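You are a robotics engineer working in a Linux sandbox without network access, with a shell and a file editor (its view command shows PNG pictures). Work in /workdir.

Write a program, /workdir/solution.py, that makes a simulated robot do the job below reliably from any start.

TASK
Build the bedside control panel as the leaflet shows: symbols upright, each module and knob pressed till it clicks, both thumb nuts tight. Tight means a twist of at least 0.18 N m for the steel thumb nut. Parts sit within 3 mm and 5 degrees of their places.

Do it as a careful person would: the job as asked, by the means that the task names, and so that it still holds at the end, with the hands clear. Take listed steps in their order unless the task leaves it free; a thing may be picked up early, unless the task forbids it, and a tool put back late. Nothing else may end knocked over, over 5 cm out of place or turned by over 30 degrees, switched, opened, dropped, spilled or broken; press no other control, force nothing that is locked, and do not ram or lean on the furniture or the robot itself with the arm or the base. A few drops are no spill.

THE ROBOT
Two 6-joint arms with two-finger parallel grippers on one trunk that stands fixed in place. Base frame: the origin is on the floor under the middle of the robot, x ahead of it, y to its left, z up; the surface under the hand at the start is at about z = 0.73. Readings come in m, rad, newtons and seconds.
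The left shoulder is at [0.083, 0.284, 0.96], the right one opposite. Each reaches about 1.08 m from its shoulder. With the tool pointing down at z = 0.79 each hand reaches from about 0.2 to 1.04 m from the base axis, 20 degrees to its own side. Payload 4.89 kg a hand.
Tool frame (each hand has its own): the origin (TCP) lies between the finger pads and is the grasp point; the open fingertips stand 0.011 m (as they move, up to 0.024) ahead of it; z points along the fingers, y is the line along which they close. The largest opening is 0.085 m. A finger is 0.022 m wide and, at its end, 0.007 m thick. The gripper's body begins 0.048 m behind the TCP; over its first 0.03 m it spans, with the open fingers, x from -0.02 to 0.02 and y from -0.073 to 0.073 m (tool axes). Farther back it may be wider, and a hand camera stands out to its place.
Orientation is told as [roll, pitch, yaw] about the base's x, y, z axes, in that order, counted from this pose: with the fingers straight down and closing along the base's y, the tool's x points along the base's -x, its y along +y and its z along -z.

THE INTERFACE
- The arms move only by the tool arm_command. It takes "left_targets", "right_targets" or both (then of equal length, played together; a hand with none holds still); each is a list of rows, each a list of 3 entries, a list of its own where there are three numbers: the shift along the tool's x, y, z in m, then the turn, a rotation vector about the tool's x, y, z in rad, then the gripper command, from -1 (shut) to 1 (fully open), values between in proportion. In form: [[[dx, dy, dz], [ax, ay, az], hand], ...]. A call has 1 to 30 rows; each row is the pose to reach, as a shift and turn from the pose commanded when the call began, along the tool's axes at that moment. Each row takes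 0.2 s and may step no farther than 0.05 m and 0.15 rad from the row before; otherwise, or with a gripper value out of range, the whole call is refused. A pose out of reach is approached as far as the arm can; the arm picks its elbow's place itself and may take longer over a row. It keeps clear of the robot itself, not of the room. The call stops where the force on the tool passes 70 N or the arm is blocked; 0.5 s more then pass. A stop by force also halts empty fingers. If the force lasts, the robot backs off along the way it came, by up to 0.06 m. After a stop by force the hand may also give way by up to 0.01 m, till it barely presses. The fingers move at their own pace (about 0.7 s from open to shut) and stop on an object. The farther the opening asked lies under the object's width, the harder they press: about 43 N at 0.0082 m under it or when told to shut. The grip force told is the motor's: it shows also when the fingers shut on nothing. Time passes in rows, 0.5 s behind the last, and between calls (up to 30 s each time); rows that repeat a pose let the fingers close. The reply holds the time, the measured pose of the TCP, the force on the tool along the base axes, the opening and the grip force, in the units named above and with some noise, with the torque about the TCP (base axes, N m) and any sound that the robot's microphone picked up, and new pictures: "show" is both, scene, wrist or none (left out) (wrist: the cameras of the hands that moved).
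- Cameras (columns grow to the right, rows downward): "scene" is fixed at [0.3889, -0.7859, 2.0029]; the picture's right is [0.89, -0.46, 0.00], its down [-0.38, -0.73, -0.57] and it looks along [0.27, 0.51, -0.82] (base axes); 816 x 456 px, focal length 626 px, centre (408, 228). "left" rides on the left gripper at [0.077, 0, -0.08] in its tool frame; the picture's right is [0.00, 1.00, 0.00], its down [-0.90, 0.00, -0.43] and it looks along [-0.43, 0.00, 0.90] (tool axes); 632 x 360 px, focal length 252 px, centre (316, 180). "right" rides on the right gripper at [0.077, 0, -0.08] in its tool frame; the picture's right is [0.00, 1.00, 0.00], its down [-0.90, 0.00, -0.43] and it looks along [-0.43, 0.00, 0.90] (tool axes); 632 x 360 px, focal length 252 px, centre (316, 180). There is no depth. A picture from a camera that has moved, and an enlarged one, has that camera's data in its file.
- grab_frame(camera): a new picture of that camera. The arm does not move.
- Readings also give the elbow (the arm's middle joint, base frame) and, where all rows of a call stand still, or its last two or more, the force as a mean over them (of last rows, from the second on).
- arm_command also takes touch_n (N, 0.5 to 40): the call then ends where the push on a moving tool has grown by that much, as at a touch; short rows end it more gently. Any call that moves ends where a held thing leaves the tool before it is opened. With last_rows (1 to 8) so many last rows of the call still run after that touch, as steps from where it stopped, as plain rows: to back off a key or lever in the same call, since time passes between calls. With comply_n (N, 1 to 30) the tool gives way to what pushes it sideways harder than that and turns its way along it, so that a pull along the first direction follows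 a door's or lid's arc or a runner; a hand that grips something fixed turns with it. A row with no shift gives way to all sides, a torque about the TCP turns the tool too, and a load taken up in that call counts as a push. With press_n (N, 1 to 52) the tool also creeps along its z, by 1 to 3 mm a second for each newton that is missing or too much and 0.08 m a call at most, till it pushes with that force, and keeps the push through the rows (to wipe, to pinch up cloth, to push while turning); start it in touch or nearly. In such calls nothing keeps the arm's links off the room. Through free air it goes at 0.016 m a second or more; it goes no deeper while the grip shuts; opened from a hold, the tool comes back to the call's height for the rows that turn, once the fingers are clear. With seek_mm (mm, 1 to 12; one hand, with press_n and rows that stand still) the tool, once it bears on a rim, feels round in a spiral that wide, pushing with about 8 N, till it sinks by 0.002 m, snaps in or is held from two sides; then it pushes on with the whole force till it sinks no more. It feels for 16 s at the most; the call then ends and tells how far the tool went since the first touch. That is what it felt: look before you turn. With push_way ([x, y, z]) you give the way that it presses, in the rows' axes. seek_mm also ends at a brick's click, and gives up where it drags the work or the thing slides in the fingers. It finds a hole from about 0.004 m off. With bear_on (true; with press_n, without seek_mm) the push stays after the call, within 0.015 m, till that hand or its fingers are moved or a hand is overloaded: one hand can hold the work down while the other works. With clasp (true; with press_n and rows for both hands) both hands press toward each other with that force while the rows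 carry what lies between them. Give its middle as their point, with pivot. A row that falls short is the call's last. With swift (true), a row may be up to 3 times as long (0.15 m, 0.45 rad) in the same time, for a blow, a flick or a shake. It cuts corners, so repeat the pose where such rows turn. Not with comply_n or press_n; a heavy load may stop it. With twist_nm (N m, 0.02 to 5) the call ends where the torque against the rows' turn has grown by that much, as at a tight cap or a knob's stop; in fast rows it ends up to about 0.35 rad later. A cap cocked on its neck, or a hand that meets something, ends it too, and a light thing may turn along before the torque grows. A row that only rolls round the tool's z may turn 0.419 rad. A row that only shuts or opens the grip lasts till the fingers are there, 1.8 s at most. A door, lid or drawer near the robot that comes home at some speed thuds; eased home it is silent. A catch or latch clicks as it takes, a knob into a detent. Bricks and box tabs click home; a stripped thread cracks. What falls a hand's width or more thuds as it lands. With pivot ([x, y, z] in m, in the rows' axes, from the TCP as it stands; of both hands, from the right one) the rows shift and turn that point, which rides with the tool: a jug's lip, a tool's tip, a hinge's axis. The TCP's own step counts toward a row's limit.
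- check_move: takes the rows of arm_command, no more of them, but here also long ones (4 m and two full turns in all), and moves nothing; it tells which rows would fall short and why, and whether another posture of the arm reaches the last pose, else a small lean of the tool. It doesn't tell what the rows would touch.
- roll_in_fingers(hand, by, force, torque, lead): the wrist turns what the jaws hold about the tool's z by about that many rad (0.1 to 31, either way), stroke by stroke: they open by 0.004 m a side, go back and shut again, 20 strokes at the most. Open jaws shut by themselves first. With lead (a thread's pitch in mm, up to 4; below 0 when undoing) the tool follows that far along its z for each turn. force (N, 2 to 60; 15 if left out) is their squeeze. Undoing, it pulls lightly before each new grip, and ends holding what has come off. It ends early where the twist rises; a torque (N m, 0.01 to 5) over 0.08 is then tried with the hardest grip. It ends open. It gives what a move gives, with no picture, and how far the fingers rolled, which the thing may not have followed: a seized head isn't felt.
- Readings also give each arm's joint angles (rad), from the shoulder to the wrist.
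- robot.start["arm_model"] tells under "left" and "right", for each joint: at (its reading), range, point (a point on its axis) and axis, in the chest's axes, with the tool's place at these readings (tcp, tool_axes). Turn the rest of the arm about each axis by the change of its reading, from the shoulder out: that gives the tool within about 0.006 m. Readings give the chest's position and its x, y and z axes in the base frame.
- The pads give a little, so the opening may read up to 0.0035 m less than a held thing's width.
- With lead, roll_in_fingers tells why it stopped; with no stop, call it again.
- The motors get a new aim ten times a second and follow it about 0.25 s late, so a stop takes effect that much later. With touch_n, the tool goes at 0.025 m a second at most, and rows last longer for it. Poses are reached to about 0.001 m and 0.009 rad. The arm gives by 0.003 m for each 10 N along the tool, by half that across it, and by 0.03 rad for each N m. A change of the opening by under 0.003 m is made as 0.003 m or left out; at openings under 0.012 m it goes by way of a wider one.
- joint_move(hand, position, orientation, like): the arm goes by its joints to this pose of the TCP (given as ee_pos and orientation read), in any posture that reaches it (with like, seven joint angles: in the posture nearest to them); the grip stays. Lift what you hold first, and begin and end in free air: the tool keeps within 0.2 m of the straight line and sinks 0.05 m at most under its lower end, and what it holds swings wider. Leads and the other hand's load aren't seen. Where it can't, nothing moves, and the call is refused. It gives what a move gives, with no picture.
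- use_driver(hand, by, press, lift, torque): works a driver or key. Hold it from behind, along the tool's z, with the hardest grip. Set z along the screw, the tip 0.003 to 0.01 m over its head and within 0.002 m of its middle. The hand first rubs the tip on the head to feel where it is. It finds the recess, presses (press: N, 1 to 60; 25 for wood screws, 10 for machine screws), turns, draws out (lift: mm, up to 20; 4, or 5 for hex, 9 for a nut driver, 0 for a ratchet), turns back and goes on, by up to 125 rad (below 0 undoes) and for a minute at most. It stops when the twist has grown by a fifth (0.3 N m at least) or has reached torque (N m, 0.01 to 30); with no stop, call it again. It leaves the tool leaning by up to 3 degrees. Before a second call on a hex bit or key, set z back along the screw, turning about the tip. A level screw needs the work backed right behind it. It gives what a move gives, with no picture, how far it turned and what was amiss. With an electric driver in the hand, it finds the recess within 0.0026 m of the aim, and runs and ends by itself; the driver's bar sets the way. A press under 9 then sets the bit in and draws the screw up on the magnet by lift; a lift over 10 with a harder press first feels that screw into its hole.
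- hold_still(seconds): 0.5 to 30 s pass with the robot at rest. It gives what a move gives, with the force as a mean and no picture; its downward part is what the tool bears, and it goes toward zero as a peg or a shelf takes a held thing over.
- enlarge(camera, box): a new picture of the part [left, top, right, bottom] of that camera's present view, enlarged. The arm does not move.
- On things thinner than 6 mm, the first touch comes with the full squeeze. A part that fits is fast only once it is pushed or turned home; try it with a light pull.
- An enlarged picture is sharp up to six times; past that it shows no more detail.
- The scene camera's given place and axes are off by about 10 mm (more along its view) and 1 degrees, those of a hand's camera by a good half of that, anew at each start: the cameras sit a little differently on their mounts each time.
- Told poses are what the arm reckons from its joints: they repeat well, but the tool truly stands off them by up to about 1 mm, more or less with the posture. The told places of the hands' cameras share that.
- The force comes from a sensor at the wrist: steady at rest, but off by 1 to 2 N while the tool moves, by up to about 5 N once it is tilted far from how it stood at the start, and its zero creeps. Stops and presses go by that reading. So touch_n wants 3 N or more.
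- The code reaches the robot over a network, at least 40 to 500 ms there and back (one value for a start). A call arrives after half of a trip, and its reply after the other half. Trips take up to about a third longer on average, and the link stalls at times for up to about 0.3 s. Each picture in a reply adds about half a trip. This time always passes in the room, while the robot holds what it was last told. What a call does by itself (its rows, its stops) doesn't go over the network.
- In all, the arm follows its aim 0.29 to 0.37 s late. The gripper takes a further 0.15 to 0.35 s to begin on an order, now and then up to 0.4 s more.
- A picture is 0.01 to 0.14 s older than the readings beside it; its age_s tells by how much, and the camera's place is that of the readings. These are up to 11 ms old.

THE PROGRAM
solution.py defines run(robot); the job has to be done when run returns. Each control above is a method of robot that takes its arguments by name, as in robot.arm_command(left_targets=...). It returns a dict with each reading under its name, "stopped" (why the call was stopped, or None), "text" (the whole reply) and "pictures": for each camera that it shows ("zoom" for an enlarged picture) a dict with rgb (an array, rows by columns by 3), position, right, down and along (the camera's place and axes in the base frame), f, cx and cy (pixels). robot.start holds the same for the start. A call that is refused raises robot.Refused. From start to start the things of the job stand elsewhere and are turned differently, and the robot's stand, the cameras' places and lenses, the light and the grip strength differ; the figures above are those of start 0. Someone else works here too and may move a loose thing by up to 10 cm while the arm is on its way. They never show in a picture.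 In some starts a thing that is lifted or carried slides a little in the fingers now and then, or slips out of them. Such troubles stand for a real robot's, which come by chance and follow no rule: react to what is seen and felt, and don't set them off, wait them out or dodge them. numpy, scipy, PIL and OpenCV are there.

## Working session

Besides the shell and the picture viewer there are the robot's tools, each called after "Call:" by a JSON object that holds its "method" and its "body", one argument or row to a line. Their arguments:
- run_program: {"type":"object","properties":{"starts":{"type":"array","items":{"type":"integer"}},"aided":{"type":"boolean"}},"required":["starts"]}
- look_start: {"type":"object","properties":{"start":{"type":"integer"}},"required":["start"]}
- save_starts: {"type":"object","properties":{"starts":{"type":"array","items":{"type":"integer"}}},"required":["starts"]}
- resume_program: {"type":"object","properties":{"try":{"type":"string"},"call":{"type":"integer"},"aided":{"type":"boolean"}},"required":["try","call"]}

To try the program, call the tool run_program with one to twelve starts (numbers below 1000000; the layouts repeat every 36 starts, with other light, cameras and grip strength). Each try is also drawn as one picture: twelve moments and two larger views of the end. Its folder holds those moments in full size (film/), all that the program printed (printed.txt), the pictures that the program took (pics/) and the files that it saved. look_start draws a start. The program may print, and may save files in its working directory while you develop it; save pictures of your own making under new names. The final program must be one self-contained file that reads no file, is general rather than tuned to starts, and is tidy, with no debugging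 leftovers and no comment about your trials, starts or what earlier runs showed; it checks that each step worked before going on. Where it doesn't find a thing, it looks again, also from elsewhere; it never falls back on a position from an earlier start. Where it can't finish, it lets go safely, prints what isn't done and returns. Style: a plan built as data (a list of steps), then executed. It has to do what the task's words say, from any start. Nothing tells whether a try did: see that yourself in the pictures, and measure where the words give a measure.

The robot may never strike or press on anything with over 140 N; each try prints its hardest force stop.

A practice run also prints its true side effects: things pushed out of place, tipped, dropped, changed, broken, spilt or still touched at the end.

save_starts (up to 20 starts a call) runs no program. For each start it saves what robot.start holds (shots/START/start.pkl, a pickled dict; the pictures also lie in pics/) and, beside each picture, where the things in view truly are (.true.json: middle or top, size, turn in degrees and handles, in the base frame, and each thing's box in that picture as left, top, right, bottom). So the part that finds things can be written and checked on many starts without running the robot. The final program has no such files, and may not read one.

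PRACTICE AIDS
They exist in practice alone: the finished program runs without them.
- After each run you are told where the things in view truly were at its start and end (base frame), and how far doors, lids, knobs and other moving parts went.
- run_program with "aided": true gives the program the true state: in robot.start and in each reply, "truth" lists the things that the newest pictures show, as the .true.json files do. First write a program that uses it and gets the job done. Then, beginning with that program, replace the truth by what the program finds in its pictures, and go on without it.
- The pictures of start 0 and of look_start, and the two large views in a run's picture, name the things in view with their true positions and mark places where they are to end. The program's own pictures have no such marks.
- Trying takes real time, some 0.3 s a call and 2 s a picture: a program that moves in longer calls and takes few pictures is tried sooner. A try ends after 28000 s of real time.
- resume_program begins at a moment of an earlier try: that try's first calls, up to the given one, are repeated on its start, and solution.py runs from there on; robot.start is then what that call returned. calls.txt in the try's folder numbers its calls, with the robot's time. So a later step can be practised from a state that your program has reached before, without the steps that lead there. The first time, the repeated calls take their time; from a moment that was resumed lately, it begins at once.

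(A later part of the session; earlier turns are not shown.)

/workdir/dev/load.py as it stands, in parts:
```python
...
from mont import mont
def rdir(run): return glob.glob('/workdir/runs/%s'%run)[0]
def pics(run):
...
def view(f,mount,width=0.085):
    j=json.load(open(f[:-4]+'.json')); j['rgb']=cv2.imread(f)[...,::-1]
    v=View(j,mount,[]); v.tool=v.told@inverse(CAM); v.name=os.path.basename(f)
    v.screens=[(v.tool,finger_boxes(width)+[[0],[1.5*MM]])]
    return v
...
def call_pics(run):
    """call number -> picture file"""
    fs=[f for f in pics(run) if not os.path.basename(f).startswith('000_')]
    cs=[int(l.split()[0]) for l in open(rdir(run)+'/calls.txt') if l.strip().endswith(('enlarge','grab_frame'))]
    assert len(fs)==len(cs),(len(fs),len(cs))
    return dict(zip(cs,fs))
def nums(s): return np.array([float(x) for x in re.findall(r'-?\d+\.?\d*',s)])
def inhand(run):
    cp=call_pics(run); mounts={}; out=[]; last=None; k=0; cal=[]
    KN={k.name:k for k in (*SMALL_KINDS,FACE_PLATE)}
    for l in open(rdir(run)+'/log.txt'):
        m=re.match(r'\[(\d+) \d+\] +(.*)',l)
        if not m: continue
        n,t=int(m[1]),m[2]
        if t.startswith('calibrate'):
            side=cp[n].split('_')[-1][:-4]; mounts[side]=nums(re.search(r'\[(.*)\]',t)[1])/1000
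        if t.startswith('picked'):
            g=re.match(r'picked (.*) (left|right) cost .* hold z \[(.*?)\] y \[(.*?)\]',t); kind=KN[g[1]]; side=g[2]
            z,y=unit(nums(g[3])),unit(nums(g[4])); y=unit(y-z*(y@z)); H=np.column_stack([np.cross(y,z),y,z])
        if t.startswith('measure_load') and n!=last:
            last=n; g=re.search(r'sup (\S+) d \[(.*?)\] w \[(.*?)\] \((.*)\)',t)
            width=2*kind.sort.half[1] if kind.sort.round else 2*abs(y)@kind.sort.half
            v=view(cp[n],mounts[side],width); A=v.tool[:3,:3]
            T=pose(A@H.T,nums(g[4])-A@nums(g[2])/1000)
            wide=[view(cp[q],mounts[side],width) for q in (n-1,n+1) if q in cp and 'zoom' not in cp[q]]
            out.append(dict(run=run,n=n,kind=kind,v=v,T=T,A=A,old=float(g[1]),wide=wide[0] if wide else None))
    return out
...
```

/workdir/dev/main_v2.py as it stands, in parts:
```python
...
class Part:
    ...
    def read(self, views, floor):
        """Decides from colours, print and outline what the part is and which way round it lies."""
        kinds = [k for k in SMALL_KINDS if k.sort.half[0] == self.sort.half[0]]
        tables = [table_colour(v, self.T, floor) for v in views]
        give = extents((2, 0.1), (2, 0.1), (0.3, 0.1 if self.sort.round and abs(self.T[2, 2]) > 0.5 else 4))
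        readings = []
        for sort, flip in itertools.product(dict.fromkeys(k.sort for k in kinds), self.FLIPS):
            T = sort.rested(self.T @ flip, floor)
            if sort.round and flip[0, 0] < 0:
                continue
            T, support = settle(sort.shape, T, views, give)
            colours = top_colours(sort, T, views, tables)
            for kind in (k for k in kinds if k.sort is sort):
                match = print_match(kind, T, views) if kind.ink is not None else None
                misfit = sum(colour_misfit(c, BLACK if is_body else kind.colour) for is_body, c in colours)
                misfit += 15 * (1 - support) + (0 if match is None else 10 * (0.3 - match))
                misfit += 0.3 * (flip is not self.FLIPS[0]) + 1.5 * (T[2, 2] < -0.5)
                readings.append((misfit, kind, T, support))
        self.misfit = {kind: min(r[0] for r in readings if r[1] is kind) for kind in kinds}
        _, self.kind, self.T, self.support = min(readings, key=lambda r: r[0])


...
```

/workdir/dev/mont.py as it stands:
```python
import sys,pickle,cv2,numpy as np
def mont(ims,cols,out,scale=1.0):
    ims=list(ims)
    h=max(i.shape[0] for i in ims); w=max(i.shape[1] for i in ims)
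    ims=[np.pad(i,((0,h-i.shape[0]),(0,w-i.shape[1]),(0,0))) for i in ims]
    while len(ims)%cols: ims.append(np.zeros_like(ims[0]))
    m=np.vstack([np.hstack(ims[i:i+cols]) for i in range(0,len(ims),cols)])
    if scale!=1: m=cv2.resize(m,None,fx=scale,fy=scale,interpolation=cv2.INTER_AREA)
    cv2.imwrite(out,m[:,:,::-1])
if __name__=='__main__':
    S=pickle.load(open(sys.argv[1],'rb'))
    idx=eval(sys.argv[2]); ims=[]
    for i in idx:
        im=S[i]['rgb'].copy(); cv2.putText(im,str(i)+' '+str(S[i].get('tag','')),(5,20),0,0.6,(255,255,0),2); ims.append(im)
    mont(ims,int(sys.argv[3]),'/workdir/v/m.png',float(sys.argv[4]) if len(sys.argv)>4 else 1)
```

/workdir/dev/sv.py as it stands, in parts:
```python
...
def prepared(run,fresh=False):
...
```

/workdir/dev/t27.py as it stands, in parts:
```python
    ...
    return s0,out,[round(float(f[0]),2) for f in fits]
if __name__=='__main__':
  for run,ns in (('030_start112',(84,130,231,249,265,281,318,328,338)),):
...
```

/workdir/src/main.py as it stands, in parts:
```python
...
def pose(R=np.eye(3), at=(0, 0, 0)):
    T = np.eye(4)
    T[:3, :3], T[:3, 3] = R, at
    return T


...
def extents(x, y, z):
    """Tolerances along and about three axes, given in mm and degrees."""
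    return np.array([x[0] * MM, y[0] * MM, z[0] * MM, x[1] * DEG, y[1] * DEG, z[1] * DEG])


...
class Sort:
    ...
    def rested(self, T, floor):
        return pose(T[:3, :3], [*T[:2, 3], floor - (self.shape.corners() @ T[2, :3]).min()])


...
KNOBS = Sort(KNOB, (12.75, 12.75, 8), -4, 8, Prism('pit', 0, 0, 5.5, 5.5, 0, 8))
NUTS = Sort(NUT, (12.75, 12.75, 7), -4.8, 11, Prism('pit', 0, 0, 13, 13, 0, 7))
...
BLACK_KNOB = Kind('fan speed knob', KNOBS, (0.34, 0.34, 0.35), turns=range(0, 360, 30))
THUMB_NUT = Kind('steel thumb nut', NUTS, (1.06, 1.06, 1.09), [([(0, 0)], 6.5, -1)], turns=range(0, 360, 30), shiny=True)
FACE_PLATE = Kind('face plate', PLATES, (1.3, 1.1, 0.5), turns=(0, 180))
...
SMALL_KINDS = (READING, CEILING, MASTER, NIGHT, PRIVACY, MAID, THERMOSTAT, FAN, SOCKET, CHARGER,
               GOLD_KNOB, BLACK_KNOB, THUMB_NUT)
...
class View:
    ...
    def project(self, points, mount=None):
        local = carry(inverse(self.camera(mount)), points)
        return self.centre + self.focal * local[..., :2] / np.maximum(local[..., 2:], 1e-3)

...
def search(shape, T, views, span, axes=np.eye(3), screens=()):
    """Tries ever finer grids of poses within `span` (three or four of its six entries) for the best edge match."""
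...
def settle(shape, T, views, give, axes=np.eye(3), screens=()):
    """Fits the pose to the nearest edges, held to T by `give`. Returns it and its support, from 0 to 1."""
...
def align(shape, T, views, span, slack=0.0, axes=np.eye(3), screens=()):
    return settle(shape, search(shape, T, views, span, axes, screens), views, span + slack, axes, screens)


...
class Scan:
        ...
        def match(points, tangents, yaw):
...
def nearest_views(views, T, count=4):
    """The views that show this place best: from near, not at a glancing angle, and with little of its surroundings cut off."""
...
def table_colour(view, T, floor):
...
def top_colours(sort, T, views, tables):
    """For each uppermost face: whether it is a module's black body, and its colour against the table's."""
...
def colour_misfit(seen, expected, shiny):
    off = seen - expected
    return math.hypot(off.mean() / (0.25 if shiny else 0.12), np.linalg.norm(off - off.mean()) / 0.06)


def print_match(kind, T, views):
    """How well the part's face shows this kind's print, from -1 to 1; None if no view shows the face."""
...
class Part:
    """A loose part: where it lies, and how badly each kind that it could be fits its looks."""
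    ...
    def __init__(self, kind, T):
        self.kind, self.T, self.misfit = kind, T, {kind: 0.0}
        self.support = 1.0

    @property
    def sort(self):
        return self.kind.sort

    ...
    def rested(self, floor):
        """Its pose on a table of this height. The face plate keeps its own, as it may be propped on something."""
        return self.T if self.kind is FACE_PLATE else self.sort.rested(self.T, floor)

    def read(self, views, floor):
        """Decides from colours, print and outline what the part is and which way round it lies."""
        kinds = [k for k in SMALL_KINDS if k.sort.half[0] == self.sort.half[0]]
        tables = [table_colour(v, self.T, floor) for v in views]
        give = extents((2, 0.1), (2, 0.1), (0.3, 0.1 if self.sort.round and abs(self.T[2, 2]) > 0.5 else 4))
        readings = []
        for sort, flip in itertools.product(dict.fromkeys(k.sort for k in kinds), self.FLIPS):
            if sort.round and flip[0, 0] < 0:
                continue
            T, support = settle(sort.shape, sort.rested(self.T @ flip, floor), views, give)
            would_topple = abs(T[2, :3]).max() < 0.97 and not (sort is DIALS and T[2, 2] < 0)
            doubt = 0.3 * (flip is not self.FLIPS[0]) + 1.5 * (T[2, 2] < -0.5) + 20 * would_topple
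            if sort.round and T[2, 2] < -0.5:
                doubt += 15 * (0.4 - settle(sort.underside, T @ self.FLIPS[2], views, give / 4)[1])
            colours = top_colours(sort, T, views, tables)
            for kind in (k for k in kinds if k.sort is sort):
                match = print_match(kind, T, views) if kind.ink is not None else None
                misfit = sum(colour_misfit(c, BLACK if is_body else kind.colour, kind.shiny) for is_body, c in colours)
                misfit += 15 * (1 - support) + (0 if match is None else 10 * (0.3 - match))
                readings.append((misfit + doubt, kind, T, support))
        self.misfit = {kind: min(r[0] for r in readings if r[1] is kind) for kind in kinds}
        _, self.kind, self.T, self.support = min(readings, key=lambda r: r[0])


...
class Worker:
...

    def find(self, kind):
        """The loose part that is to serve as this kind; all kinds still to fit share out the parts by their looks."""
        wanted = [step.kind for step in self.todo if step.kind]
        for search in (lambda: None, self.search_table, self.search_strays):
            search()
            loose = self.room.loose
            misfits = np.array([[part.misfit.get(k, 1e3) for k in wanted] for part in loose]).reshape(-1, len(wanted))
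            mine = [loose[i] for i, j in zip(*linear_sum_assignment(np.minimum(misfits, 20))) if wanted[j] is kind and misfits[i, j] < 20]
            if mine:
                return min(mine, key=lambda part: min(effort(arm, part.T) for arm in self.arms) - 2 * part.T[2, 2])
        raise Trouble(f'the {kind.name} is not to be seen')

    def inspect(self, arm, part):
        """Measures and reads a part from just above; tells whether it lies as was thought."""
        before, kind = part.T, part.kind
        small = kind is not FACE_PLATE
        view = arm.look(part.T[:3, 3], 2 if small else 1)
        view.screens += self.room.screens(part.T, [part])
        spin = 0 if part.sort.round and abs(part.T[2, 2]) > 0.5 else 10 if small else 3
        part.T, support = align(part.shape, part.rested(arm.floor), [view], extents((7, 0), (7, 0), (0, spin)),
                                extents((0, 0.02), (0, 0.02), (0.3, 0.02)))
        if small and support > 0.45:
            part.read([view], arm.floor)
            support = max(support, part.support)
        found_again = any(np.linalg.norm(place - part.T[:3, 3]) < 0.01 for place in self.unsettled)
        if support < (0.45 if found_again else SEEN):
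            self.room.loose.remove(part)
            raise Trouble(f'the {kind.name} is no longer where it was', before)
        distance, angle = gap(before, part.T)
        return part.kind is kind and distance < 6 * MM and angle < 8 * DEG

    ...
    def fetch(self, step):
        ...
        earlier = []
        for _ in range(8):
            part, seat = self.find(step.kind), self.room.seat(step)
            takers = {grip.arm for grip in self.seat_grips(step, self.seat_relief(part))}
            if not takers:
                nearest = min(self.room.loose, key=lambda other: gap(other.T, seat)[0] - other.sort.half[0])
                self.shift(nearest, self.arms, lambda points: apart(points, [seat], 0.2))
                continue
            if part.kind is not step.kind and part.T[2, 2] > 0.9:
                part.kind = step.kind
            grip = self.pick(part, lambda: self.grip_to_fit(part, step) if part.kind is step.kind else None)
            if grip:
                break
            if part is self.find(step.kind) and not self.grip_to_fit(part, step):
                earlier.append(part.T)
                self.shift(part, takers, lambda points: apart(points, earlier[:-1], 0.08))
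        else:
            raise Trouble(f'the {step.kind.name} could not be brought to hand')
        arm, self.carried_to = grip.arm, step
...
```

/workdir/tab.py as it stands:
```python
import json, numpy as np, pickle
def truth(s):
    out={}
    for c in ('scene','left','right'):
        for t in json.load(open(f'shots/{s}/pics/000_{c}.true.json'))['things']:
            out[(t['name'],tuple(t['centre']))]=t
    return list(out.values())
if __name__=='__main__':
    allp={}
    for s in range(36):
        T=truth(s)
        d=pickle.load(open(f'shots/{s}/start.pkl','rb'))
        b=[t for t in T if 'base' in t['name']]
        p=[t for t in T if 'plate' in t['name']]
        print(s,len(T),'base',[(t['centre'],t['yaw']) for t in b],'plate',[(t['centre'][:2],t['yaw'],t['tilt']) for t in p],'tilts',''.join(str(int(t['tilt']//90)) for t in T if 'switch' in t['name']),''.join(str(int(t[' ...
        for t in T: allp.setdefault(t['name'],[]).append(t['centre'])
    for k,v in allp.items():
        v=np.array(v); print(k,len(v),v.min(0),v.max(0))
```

```bash
cd /workdir/dev; export OMP_NUM_THREADS=1 OPENBLAS_NUM_THREADS=1; ls -d ../runs/02[1-4]*; grep -c calibrate ../runs/021*/log.txt;  grep  calibrate ../runs/021_start26/log.txt; cat > t33.py <<'E'
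from sv import *
import main
w,views,_=prepared('021_start32')
T=pose(at=(.565,-.151,.736)); near=nearest_views(views,T); ims=[]
import inspect as I
for kind in (THUMB_NUT,BLACK_KNOB):
  for flip in Part.FLIPS[::2]:
    T1,s=align(kind.sort.shape,kind.sort.rested(T@flip,w.room.floor),near,extents((3,0),(3,0),(0,0)))
    tables=[table_colour(v,T1,w.room.floor) for v in near]
    c=top_colours(kind.sort,T1,near,tables)
    print(kind.name,T1[2,2],s,np.exp(c[0][1]),colour_misfit(c[0][1],kind.colour,kind.shiny),settle(kind.sort.underside,T1@Part.FLIPS[2],near,extents((.5,.1),(.5,.1),(.1,.1)))[1], kind.ink is not None and print_match(kind,T1,near))
for v in near:
        u=v.project(T[:3,3]).astype(int)
        im=np.pad(v.pixels,((30,30),(30,30),(0,0)))[u[1]:u[1]+60,u[0]:u[0]+60].astype(np.uint8).copy()
        ims.append(cv2.resize(im,None,fx=4,fy=4,interpolation=cv2.INTER_CUBIC))
mont(ims,6,'/workdir/v/m.png',1)
E
python t33.py
```

```text
../runs/021_start1
../runs/021_start16
../runs/021_start2
../runs/021_start22
../runs/021_start26
../runs/021_start32
../runs/021_start35
../runs/021_start5
../runs/022_start111
../runs/022_start112
../runs/022_start113
../runs/022_start114
../runs/022_start115
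../runs/022_start116
../runs/022_start117
../runs/022_start118
../runs/023_start119
../runs/023_start120
../runs/023_start121
../runs/023_start122
../runs/023_start123
../runs/023_start125
../runs/024_start119
../runs/024_start121
../runs/024_start122
../runs/024_start125
../runs/021_start1/log.txt:5
../runs/021_start16/log.txt:6
../runs/021_start2/log.txt:2
../runs/021_start22/log.txt:2
../runs/021_start26/log.txt:16
../runs/021_start32/log.txt:6
../runs/021_start35/log.txt:2
../runs/021_start5/log.txt:0
[47 73] calibrate 5 (0.7210 -0.0755 0.7260) 0.55 [ 0.   5.3  1.7 11.6 -0.2 -3.1] yaw 179.46
[47 73] TROUBLE the left camera could not be calibrated on the base None
[93 146] calibrate 5 (0.7216 -0.0765 0.7212) 0.45 [-1.   0.3 10.5  2.4 -5.2  7.3] yaw 178.75
[93 146] TROUBLE the left camera could not be calibrated on the base None
[139 219] calibrate 5 (0.7124 -0.0753 0.7322) 0.34 [-5.   0.5  8.5 -3.4  3.9 21.7] yaw 178.03
[139 219] TROUBLE the left camera could not be calibrated on the base None
[185 291] calibrate 5 (0.7159 -0.0768 0.7227) 0.41 [  3.9  -2.9  12.  -10.1  -4.1  18.8] yaw 178.04
[185 291] TROUBLE the left camera could not be calibrated on the base None
[231 364] calibrate 5 (0.7139 -0.0764 0.7276) 0.36 [  6.9  -4.2  13.8 -14.6  -1.3  12.1] yaw 178.87
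[231 364] TROUBLE the left camera could not be calibrated on the base None
[277 436] calibrate 5 (0.7140 -0.0788 0.7263) 0.33 [  2.6  -9.3  14.7 -25.7  10.4  -1.3] yaw -179.97
[277 436] TROUBLE the left camera could not be calibrated on the base None
[323 509] calibrate 5 (0.7147 -0.0802 0.7207) 0.35 [  5.9  -9.   21.1  -6.9 -15.4  34. ] yaw 177.13
[323 509] TROUBLE the left camera could not be calibrated on the base None
[369 582] calibrate 5 (0.7208 -0.0817 0.7179) 0.30 [  4.1  -6.3  33.4  18.7 -27.6  51.7] yaw 176.06
[369 582] TROUBLE the left camera could not be calibrated on the base None
steel thumb nut 1.0 0.8267898595476725 [0.4871748  0.49337092 0.5017623 ] 3.0948822635174498 0.19470110351944137 0.954211413860321
steel thumb nut -1.0 0.4398778063182139 [0.4940168  0.49827334 0.5132242 ] 3.031500520082684 0.42580209882429765 None
fan speed knob 1.0 0.7593451305024925 [0.48853955 0.4934899  0.5029187 ] 3.0517649607112127 0.790974744129926 False
fan speed knob -1.0 0.7593451305024925 [0.48853955 0.4934899  0.5029187 ] 3.0517649607112127 0.8911298755556345 False
```

View /workdir/v/m.png

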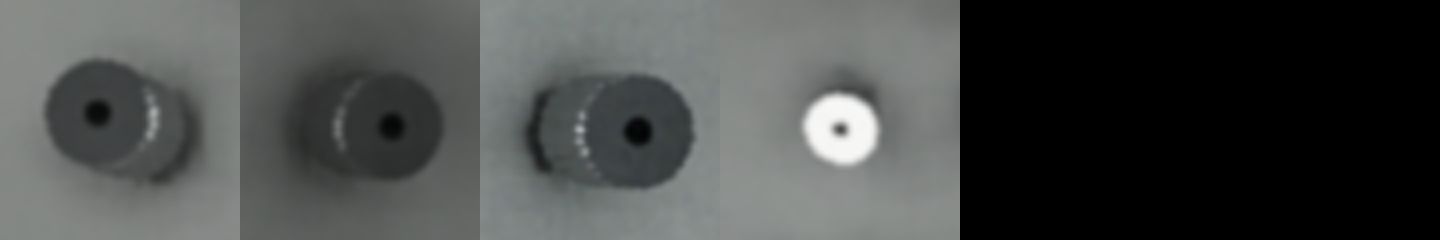

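```bash
cd /workdir/dev; export OMP_NUM_THREADS=1 OPENBLAS_NUM_THREADS=1; cat > t34.py <<'E'
from load import *
from multiprocessing import Pool
KN={k.name:k for k in (*SMALL_KINDS,FACE_PLATE)}
def reads(run):
    try: cp=call_pics(run)
    except AssertionError: return []
    mounts={}; out=[]
    for l in open(rdir(run)+'/log.txt'):
        m=re.match(r'\[(\d+) \d+\] +(.*)',l)
        if not m: continue
        n,t=int(m[1]),m[2]
        if t.startswith('calibrate'):
            side=cp[n].split('_')[-1][:-4]; mounts[side]=nums(re.search(r'\[(.*)\]',t)[1])/1000
        g=re.match(r'read \S+ (.*(?:knob|nut)) \((.*)\) up\[(.*?)\]',t)
        if g and n in cp and len(mounts)==2: out.append((n,cp[n],dict(mounts),KN[g[1]],nums(g[2]),nums(g[3])))
    return out
def job(run):
    res=[]
    for n,f,mounts,kind,at,up in reads(run):
        if abs(up[2])<.5: continue
        best=None
        for side in mounts:
            v=view(f,mounts[side],0.036); T=pose(at=at); floor=at[2]-kind.sort.half[2]
            T,s=align(kind.sort.shape,T,[v],extents((2,0),(2,0),(0,0)))
            if best is None or np.linalg.norm(T[:3,3]-at)<best[0]: best=(np.linalg.norm(T[:3,3]-at),v,T)
        _,v,T=best; p=Part(kind,T); p.read([v],floor)
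        marks=[settle(s.underside,align(s.shape,s.rested(T@Part.FLIPS[2],floor),[v],extents((2,0),(2,0),(0,0)))[0]@Part.FLIPS[2],[v],extents((.5,.1),(.5,.1),(.1,.1)))[1] for s in (KNOBS,NUTS)]
        u=v.project(T[:3,3]).astype(int); im=np.pad(v.pixels,((60,60),(60,60),(0,0)))[u[1]:u[1]+120,u[0]:u[0]+120].astype(np.uint8).copy()
        res.append((run,n,kind.name,int(up[2]),p.kind.name,int(round(p.T[2,2])),{k.name[:5]:round(float(m),1) for k,m in p.misfit.items()},np.round(marks,2),im))
    return res
if __name__=='__main__':
    runs=sorted(os.path.basename(d) for a in sys.argv[1:] for d in glob.glob('/workdir/runs/'+a)); ims=[]
    with Pool(2) as P: R=sum(P.map(job,runs),[])
    for r in R:
        odd=r[2:4]!=r[4:6] or r[3]<0 or (r[7][0]>.3 and 'knob' in r[2]) or r[7][1]>.45
        if odd: print(*r[:-1]); ims.append(cv2.putText((255*(r[-1]/255)**.7).astype(np.uint8),'%s %d'%(r[0][-3:],r[1]),(2,10),0,.35,(255,255,0)))
    print(len(R))
    if ims: mont(ims[:48],12,'/workdir/v/m.png',1)
E
sed -i 's/doubt += 15 \* (0.4 - settle(sort.underside, T @ self.FLIPS\[2\], views, give \/ 4)\[1\])/doubt += 15 * max(0.4 - settle(sort.underside, T @ self.FLIPS[2], views, give \/ 4)[1], -0.3)/' ../src/main.py; grep -n 'doubt += 15' ../src/main.py; timeout 570 python t34.py '02[1-4]*' '032*'
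```

```text
705:                doubt += 15 * max(0.4 - settle(sort.underside, T @ self.FLIPS[2], views, give / 4)[1], -0.3)
021_start22 443 fan speed knob 1 fan speed knob -1 {'therm': 13.9, 'fan s': 3.7, 'steel': 4.4} [0.83 0.11]
022_start113 524 steel thumb nut 1 steel thumb nut 1 {'therm': 18.6, 'fan s': 18.9, 'steel': 3.9} [0.35 0.66]
032_start121 823 steel thumb nut 1 steel thumb nut 1 {'therm': 16.3, 'fan s': 17.9, 'steel': 4.2} [0.39 0.71]
032_start121 867 fan speed knob 1 fan speed knob 1 {'therm': 18.8, 'fan s': 8.5, 'steel': 9.9} [0.43 0.72]
032_start121 869 fan speed knob 1 steel thumb nut -1 {'therm': 16.0, 'fan s': 5.5, 'steel': 4.7} [0.93 0.72]
032_start121 871 fan speed knob 1 fan speed knob -1 {'therm': 14.8, 'fan s': 4.4, 'steel': 4.9} [0.88 0.75]
032_start121 873 fan speed knob 1 fan speed knob 1 {'therm': 18.2, 'fan s': 7.6, 'steel': 10.3} [0.31 0.71]
032_start121 875 fan speed knob 1 fan speed knob 1 {'therm': 18.6, 'fan s': 8.0, 'steel': 9.4} [0.24 0.71]
032_start121 877 fan speed knob 1 fan speed knob -1 {'therm': 15.1, 'fan s': 4.7, 'steel': 5.3} [0.67 0.69]
032_start121 879 fan speed knob 1 steel thumb nut -1 {'therm': 15.1, 'fan s': 4.7, 'steel': 4.4} [0.92 0.69]
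032_start121 881 fan speed knob 1 fan speed knob -1 {'therm': 16.5, 'fan s': 6.2, 'steel': 9.9} [0.73 0.46]
032_start121 897 fan speed knob 1 fan speed knob 1 {'therm': 16.5, 'fan s': 8.1, 'steel': 10.2} [0.25 0.55]
032_start121 899 fan speed knob 1 fan speed knob 1 {'therm': 16.5, 'fan s': 8.2, 'steel': 9.0} [0.3  0.51]
032_start121 901 fan speed knob 1 fan speed knob 1 {'therm': 16.1, 'fan s': 7.9, 'steel': 9.1} [0.31 0.65]
032_start121 903 fan speed knob 1 steel thumb nut 1 {'therm': 16.4, 'fan s': 8.1, 'steel': 7.6} [0.18 0.6 ]
032_start121 905 fan speed knob 1 fan speed knob 1 {'therm': 16.8, 'fan s': 8.8, 'steel': 9.7} [0.51 0.6 ]
032_start121 907 fan speed knob 1 fan speed knob 1 {'therm': 15.6, 'fan s': 7.4, 'steel': 8.1} [0.29 0.58]
032_start121 909 fan speed knob 1 fan speed knob 1 {'therm': 16.2, 'fan s': 7.9, 'steel': 8.7} [0.26 0.61]
032_start121 911 fan speed knob 1 fan speed knob 1 {'therm': 16.2, 'fan s': 7.7, 'steel': 9.7} [0.29 0.63]
032_start121 929 steel thumb nut 1 steel thumb nut 1 {'therm': 16.4, 'fan s': 18.6, 'steel': 3.3} [0.32 0.66]
92
```

View /workdir/v/m.png

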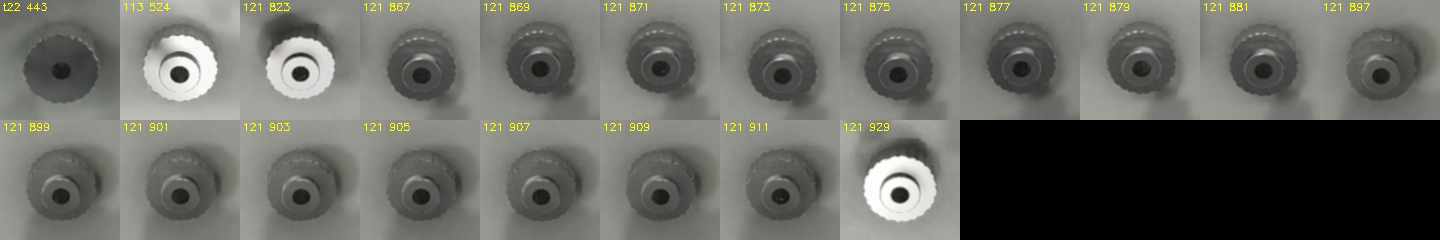

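```bash
cd /workdir/dev; export OMP_NUM_THREADS=1 OPENBLAS_NUM_THREADS=1; cat > ed.py <<'E'
p='/workdir/src/main.py'; S=[open(p).read()]
def rep(a,b):
    assert S[0].count(a)==1,(S[0].count(a),a); S[0]=S[0].replace(a,b); open(p,'w').write(S[0])
E
python - <<'E'
from ed import rep
rep('''        self.kind, self.T, self.misfit = kind, T, {kind: 0.0}
        self.support = 1.0
''','''        self.kind, self.T, self.support = kind, T, 1.0
        self.misfit, self.last_read = {kind: 0.0}, {}
''')
rep('''            doubt = 0.3 * (flip is not self.FLIPS[0]) + 1.5 * (T[2, 2] < -0.5) + 20 * would_topple
            if sort.round and T[2, 2] < -0.5:
''','''            face_down = T[2, 2] < -0.5
            doubt = 0.3 * (flip is not self.FLIPS[0]) + 1.5 * face_down + 20 * would_topple
            if sort.round and face_down:
''')
rep('''                match = print_match(kind, T, views) if kind.ink is not None else None
''','''                shown = T @ self.FLIPS[2] if sort is NUTS and face_down else T  # a nut's hole goes right through
                match = print_match(kind, shown, views) if kind.ink is not None else None
''')
rep('''        self.misfit = {kind: min(r[0] for r in readings if r[1] is kind) for kind in kinds}
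        _, self.kind, self.T, self.support = min(readings, key=lambda r: r[0])
''','''        self.last_read = {reading[1]: reading for reading in sorted(readings, key=lambda reading: -reading[0])}
        self.misfit = {kind: reading[0] for kind, reading in self.last_read.items()}
        self.take_for(min(kinds, key=self.misfit.get))

    def take_for(self, kind):
        """Settles on this kind, and on the pose that fitted it best in the last reading."""
        _, self.kind, self.T, self.support = self.last_read[kind]
''')
rep('''    def find(self, kind):
        """The loose part that is to serve as this kind; all kinds still to fit share out the parts by their looks."""
        wanted = [step.kind for step in self.todo if step.kind]
        for search in (lambda: None, self.search_table, self.search_strays):
            search()
            loose = self.room.loose
            misfits = np.array([[part.misfit.get(k, 1e3) for k in wanted] for part in loose]).reshape(-1, len(wanted))
            mine = [loose[i] for i, j in zip(*linear_sum_assignment(np.minimum(misfits, 20))) if wanted[j] is kind and misfits[i, j] < 20]
            if mine:
''','''    def share_out(self):
        """The kind that each loose part is to serve as; the kinds still to fit share out the parts by their looks."""
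        loose, wanted = self.room.loose, [step.kind for step in self.todo if step.kind]
        misfits = np.array([[part.misfit.get(kind, 1e3) for kind in wanted] for part in loose]).reshape(-1, len(wanted))
        return {loose[i]: wanted[j] for i, j in zip(*linear_sum_assignment(np.minimum(misfits, 20))) if misfits[i, j] < 20}

    def find(self, kind):
        for search in (lambda: None, self.search_table, self.search_strays):
            search()
            mine = [part for part, share in self.share_out().items() if share is kind]
            if mine:
''')
rep('''            part.read([view], arm.floor)
            support = max(support, part.support)
''','''            part.read([view], arm.floor)
            share = self.share_out().get(part, part.kind)
            if part.misfit[share] < part.misfit[part.kind] + 5:
                part.take_for(share)
            support = max(support, part.support)
''')
rep('''            if part.kind is not step.kind and part.T[2, 2] > 0.9:
                part.kind = step.kind
''','''            part.kind = step.kind
''')
E
sed -i "s/^    print(len(R))/    print(len(R), sorted(float(r[7][1]) for r in R if 'nut' in r[2])[-12:], sorted(float(r[7][0]) for r in R if 'knob' in r[2])[-24:])/" t34.py; timeout 570 python t34.py '02[1-4]*' '032*'
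```

```text
021_start22 443 fan speed knob 1 fan speed knob -1 {'steel': 4.4, 'therm': 13.9, 'fan s': 3.7} [0.83 0.11]
022_start113 524 steel thumb nut 1 steel thumb nut 1 {'fan s': 18.9, 'therm': 18.6, 'steel': 3.9} [0.35 0.66]
032_start121 823 steel thumb nut 1 steel thumb nut 1 {'fan s': 17.9, 'therm': 16.3, 'steel': 4.2} [0.39 0.71]
032_start121 867 fan speed knob 1 fan speed knob 1 {'therm': 18.8, 'steel': 9.9, 'fan s': 8.5} [0.43 0.72]
032_start121 869 fan speed knob 1 steel thumb nut -1 {'therm': 16.0, 'steel': 2.1, 'fan s': 5.5} [0.93 0.72]
032_start121 871 fan speed knob 1 steel thumb nut -1 {'therm': 14.8, 'steel': 2.5, 'fan s': 4.4} [0.88 0.75]
032_start121 873 fan speed knob 1 fan speed knob 1 {'therm': 18.2, 'steel': 10.3, 'fan s': 7.6} [0.31 0.71]
032_start121 875 fan speed knob 1 fan speed knob 1 {'therm': 18.6, 'steel': 9.4, 'fan s': 8.0} [0.24 0.71]
032_start121 877 fan speed knob 1 steel thumb nut -1 {'therm': 15.1, 'steel': 3.0, 'fan s': 4.7} [0.67 0.69]
032_start121 879 fan speed knob 1 steel thumb nut -1 {'therm': 15.1, 'steel': 2.3, 'fan s': 4.7} [0.92 0.69]
032_start121 881 fan speed knob 1 fan speed knob -1 {'therm': 16.5, 'steel': 9.9, 'fan s': 6.2} [0.73 0.46]
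032_start121 897 fan speed knob 1 fan speed knob 1 {'therm': 16.5, 'steel': 10.2, 'fan s': 8.1} [0.25 0.55]
032_start121 899 fan speed knob 1 fan speed knob 1 {'therm': 16.5, 'steel': 9.0, 'fan s': 8.2} [0.3  0.51]
032_start121 901 fan speed knob 1 fan speed knob 1 {'therm': 16.1, 'steel': 9.1, 'fan s': 7.9} [0.31 0.65]
032_start121 903 fan speed knob 1 steel thumb nut 1 {'therm': 16.4, 'steel': 7.6, 'fan s': 8.1} [0.18 0.6 ]
032_start121 905 fan speed knob 1 fan speed knob 1 {'therm': 16.8, 'steel': 9.7, 'fan s': 8.8} [0.51 0.6 ]
032_start121 907 fan speed knob 1 fan speed knob 1 {'therm': 15.6, 'steel': 8.1, 'fan s': 7.4} [0.29 0.58]
032_start121 909 fan speed knob 1 fan speed knob 1 {'therm': 16.2, 'steel': 8.7, 'fan s': 7.9} [0.26 0.61]
032_start121 911 fan speed knob 1 fan speed knob 1 {'therm': 16.2, 'steel': 9.7, 'fan s': 7.7} [0.29 0.63]
032_start121 929 steel thumb nut 1 steel thumb nut 1 {'fan s': 18.6, 'therm': 16.4, 'steel': 3.3} [0.32 0.66]
92 [0.13, 0.13, 0.14, 0.14, 0.15, 0.16, 0.18, 0.18, 0.21, 0.66, 0.66, 0.71] [0.11, 0.12, 0.13, 0.14, 0.15, 0.17, 0.18, 0.24, 0.25, 0.25, 0.26, 0.29, 0.29, 0.3, 0.31, 0.31, 0.43, 0.51, 0.67, 0.73, 0.83, 0.88, 0.92, 0.93]
```

```bash
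cd /workdir/dev; export OMP_NUM_THREADS=1 OPENBLAS_NUM_THREADS=1; python - <<'E'
from ed import rep
rep('''            T, support = settle(sort.shape, sort.rested(self.T @ flip, floor), views, give)
''','''            T = sort.rested(self.T @ flip, floor)
            T = search(sort.shape, T, views, extents((2.5, 0), (2.5, 0), (0, 0))) if sort.round else T
            T, support = settle(sort.shape, T, views, give)
''')
E
timeout 570 python t34.py '02[1-4]*' '032*'
```

```text
021_start22 443 fan speed knob 1 steel thumb nut 1 {'therm': 13.5, 'steel': 3.2, 'fan s': 3.3} [0.83 0.11]
022_start113 524 steel thumb nut 1 steel thumb nut -1 {'fan s': 16.8, 'therm': 16.6, 'steel': -4.2} [0.35 0.66]
032_start121 823 steel thumb nut 1 steel thumb nut -1 {'fan s': 17.6, 'therm': 16.0, 'steel': -4.0} [0.39 0.71]
032_start121 867 fan speed knob 1 steel thumb nut -1 {'therm': 18.3, 'fan s': 8.0, 'steel': 2.7} [0.43 0.72]
032_start121 869 fan speed knob 1 steel thumb nut -1 {'therm': 16.2, 'steel': 2.0, 'fan s': 5.6} [0.93 0.72]
032_start121 871 fan speed knob 1 steel thumb nut -1 {'therm': 15.1, 'steel': 2.5, 'fan s': 4.7} [0.88 0.75]
032_start121 873 fan speed knob 1 steel thumb nut -1 {'therm': 18.5, 'fan s': 8.0, 'steel': 2.1} [0.31 0.71]
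032_start121 875 fan speed knob 1 steel thumb nut -1 {'therm': 18.7, 'fan s': 8.0, 'steel': 1.9} [0.24 0.71]
032_start121 877 fan speed knob 1 steel thumb nut -1 {'therm': 15.0, 'steel': 2.9, 'fan s': 4.5} [0.67 0.69]
032_start121 879 fan speed knob 1 steel thumb nut -1 {'therm': 18.5, 'fan s': 8.3, 'steel': 3.0} [0.92 0.69]
032_start121 881 fan speed knob 1 fan speed knob -1 {'therm': 19.4, 'steel': 9.3, 'fan s': 9.0} [0.73 0.46]
032_start121 897 fan speed knob 1 steel thumb nut -1 {'therm': 16.5, 'fan s': 8.1, 'steel': 2.4} [0.25 0.55]
032_start121 899 fan speed knob 1 steel thumb nut -1 {'therm': 16.8, 'fan s': 8.5, 'steel': 3.0} [0.3  0.51]
032_start121 901 fan speed knob 1 steel thumb nut -1 {'therm': 16.1, 'fan s': 7.9, 'steel': 3.0} [0.31 0.65]
032_start121 903 fan speed knob 1 steel thumb nut -1 {'therm': 16.4, 'fan s': 8.1, 'steel': 1.9} [0.18 0.6 ]
032_start121 905 fan speed knob 1 steel thumb nut -1 {'therm': 16.8, 'fan s': 8.8, 'steel': 2.1} [0.51 0.6 ]
032_start121 907 fan speed knob 1 steel thumb nut -1 {'therm': 15.6, 'fan s': 7.4, 'steel': 2.7} [0.29 0.58]
032_start121 909 fan speed knob 1 steel thumb nut -1 {'therm': 16.2, 'fan s': 7.9, 'steel': 2.3} [0.26 0.61]
032_start121 911 fan speed knob 1 steel thumb nut -1 {'therm': 16.4, 'fan s': 7.8, 'steel': 1.7} [0.29 0.63]
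032_start121 929 steel thumb nut 1 steel thumb nut -1 {'fan s': 16.5, 'therm': 14.6, 'steel': -3.1} [0.32 0.66]
92 [0.13, 0.13, 0.14, 0.14, 0.15, 0.16, 0.18, 0.18, 0.21, 0.66, 0.66, 0.71] [0.11, 0.12, 0.13, 0.14, 0.15, 0.17, 0.18, 0.24, 0.25, 0.25, 0.26, 0.29, 0.29, 0.3, 0.31, 0.31, 0.43, 0.51, 0.67, 0.73, 0.83, 0.88, 0.92, 0.93]
```

```bash
cd /workdir/dev; export OMP_NUM_THREADS=1 OPENBLAS_NUM_THREADS=1; timeout 570 python sv.py '021*[12]' '021*16' '021*35' '022*' '023*' '032*'
```

```text
021_start1 cal ['0.97/0.87', '0.96/0.85'] base err [0.6 0.2] found 17 cpu 15 minsup 0.82 maxmis 8.4
021_start16 cal ['0.97/0.88', '0.96/0.88'] base err [0.9 0.4] found 17 cpu 15 minsup 0.85 maxmis 4.8
021_start2 cal ['0.94/0.86', '0.93/0.82'] base err [1.  0.5] found 17 cpu 15 minsup 0.71 maxmis 6.1
021_start22 cal ['0.95/0.86', '0.94/0.84'] base err [1.3 0.1] found 17 cpu 15 minsup 0.74 maxmis 3.7
021_start32 cal ['0.96/0.88', '0.95/0.87'] base err [0.9 0.4] found 17 cpu 16 minsup 0.74 maxmis 3.6
021_start35 cal ['0.92/0.83', '0.94/0.84'] base err [1.5 0.2] found 17 cpu 15 minsup 0.61 maxmis 5.4
022_start111 cal ['0.96/0.87', '0.96/0.87'] base err [1.4 0.1] found 17 cpu 16 minsup 0.69 maxmis 10.1
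022_start112 cal ['0.97/0.89', '0.93/0.82'] base err [0.9 0.1] found 17 cpu 16 minsup 0.79 maxmis 4.6
022_start113 cal ['0.96/0.88', '0.96/0.88'] base err [0.8 0.1] found 17 cpu 16 minsup 0.81 maxmis 6.0
022_start114 cal ['0.96/0.87', '0.95/0.86'] base err [1.2 0.4] found 17 cpu 15 minsup 0.76 maxmis 5.9
022_start115 cal ['0.93/0.81', '0.95/0.87'] base err [0.8 0.2] found 17 cpu 15 minsup 0.79 maxmis 5.5
022_start116 cal ['0.97/0.89', '0.97/0.89'] base err [1.2 0.1] found 17 cpu 15 minsup 0.88 maxmis 3.8
022_start117 cal ['0.93/0.84', '0.94/0.85'] base err [1.8 0.3] found 17 cpu 14 minsup 0.63 maxmis 8.5
022_start118 cal ['0.97/0.89', '0.94/0.87'] base err [1.6 0.3] found 17 cpu 14 minsup 0.80 maxmis 4.7
023_start119 cal ['0.95/0.87', '0.97/0.86'] base err [1.7 0.1] found 17 cpu 15 minsup 0.73 maxmis 6.9
023_start120 cal ['0.97/0.90', '0.93/0.86'] base err [1.7 0.1] found 17 cpu 16 minsup 0.89 maxmis 4.4
023_start121 cal ['0.96/0.87', '0.95/0.87'] base err [0.9 0.2] found 17 cpu 16 minsup 0.83 maxmis 6.1
023_start122 cal ['0.96/0.87', '0.88/0.79'] base err [1.4 0.5] found 17 cpu 15 minsup 0.75 maxmis 3.9
023_start123 cal ['0.97/0.89', '0.95/0.84'] base err [0.7 0.4] found 17 cpu 17 minsup 0.66 maxmis 7.6
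    MISSED ceiling light switch [0.547, 0.39, 0.741] tilt 90
    EXTRA master switch [0.534 0.392 0.74 ] sup 0.66 mis 7.6
023_start125 cal ['0.95/0.89', '0.95/0.85'] base err [0.7 0.1] found 17 cpu 16 minsup 0.58 maxmis 12.5
    MISSED ceiling light switch [0.79, 0.184, 0.741] tilt 90
    MISSED privacy switch [0.802, 0.124, 0.744] tilt 0
    EXTRA reading lamp switch [0.781 0.17  0.742] sup 0.58 mis 9.9
    EXTRA thermostat module [0.798 0.137 0.743] sup 0.63 mis 12.5
032_start119 cal ['0.95/0.86', '0.96/0.85'] base err [1.3 0.1] found 17 cpu 16 minsup 0.72 maxmis 7.1
032_start121 cal ['0.96/0.87', '0.96/0.87'] base err [0.8 0.2] found 17 cpu 16 minsup 0.84 maxmis 6.4
032_start122 cal ['0.96/0.88', '0.89/0.78'] base err [1.2 0.4] found 17 cpu 14 minsup 0.73 maxmis 3.7
032_start125 cal ['0.95/0.89', '0.95/0.85'] base err [0.5 0.1] found 17 cpu 17 minsup 0.56 maxmis 10.3
    MISSED ceiling light switch [0.79, 0.184, 0.741] tilt 90
    EXTRA reading lamp switch [0.781 0.17  0.742] sup 0.56 mis 10.3
```

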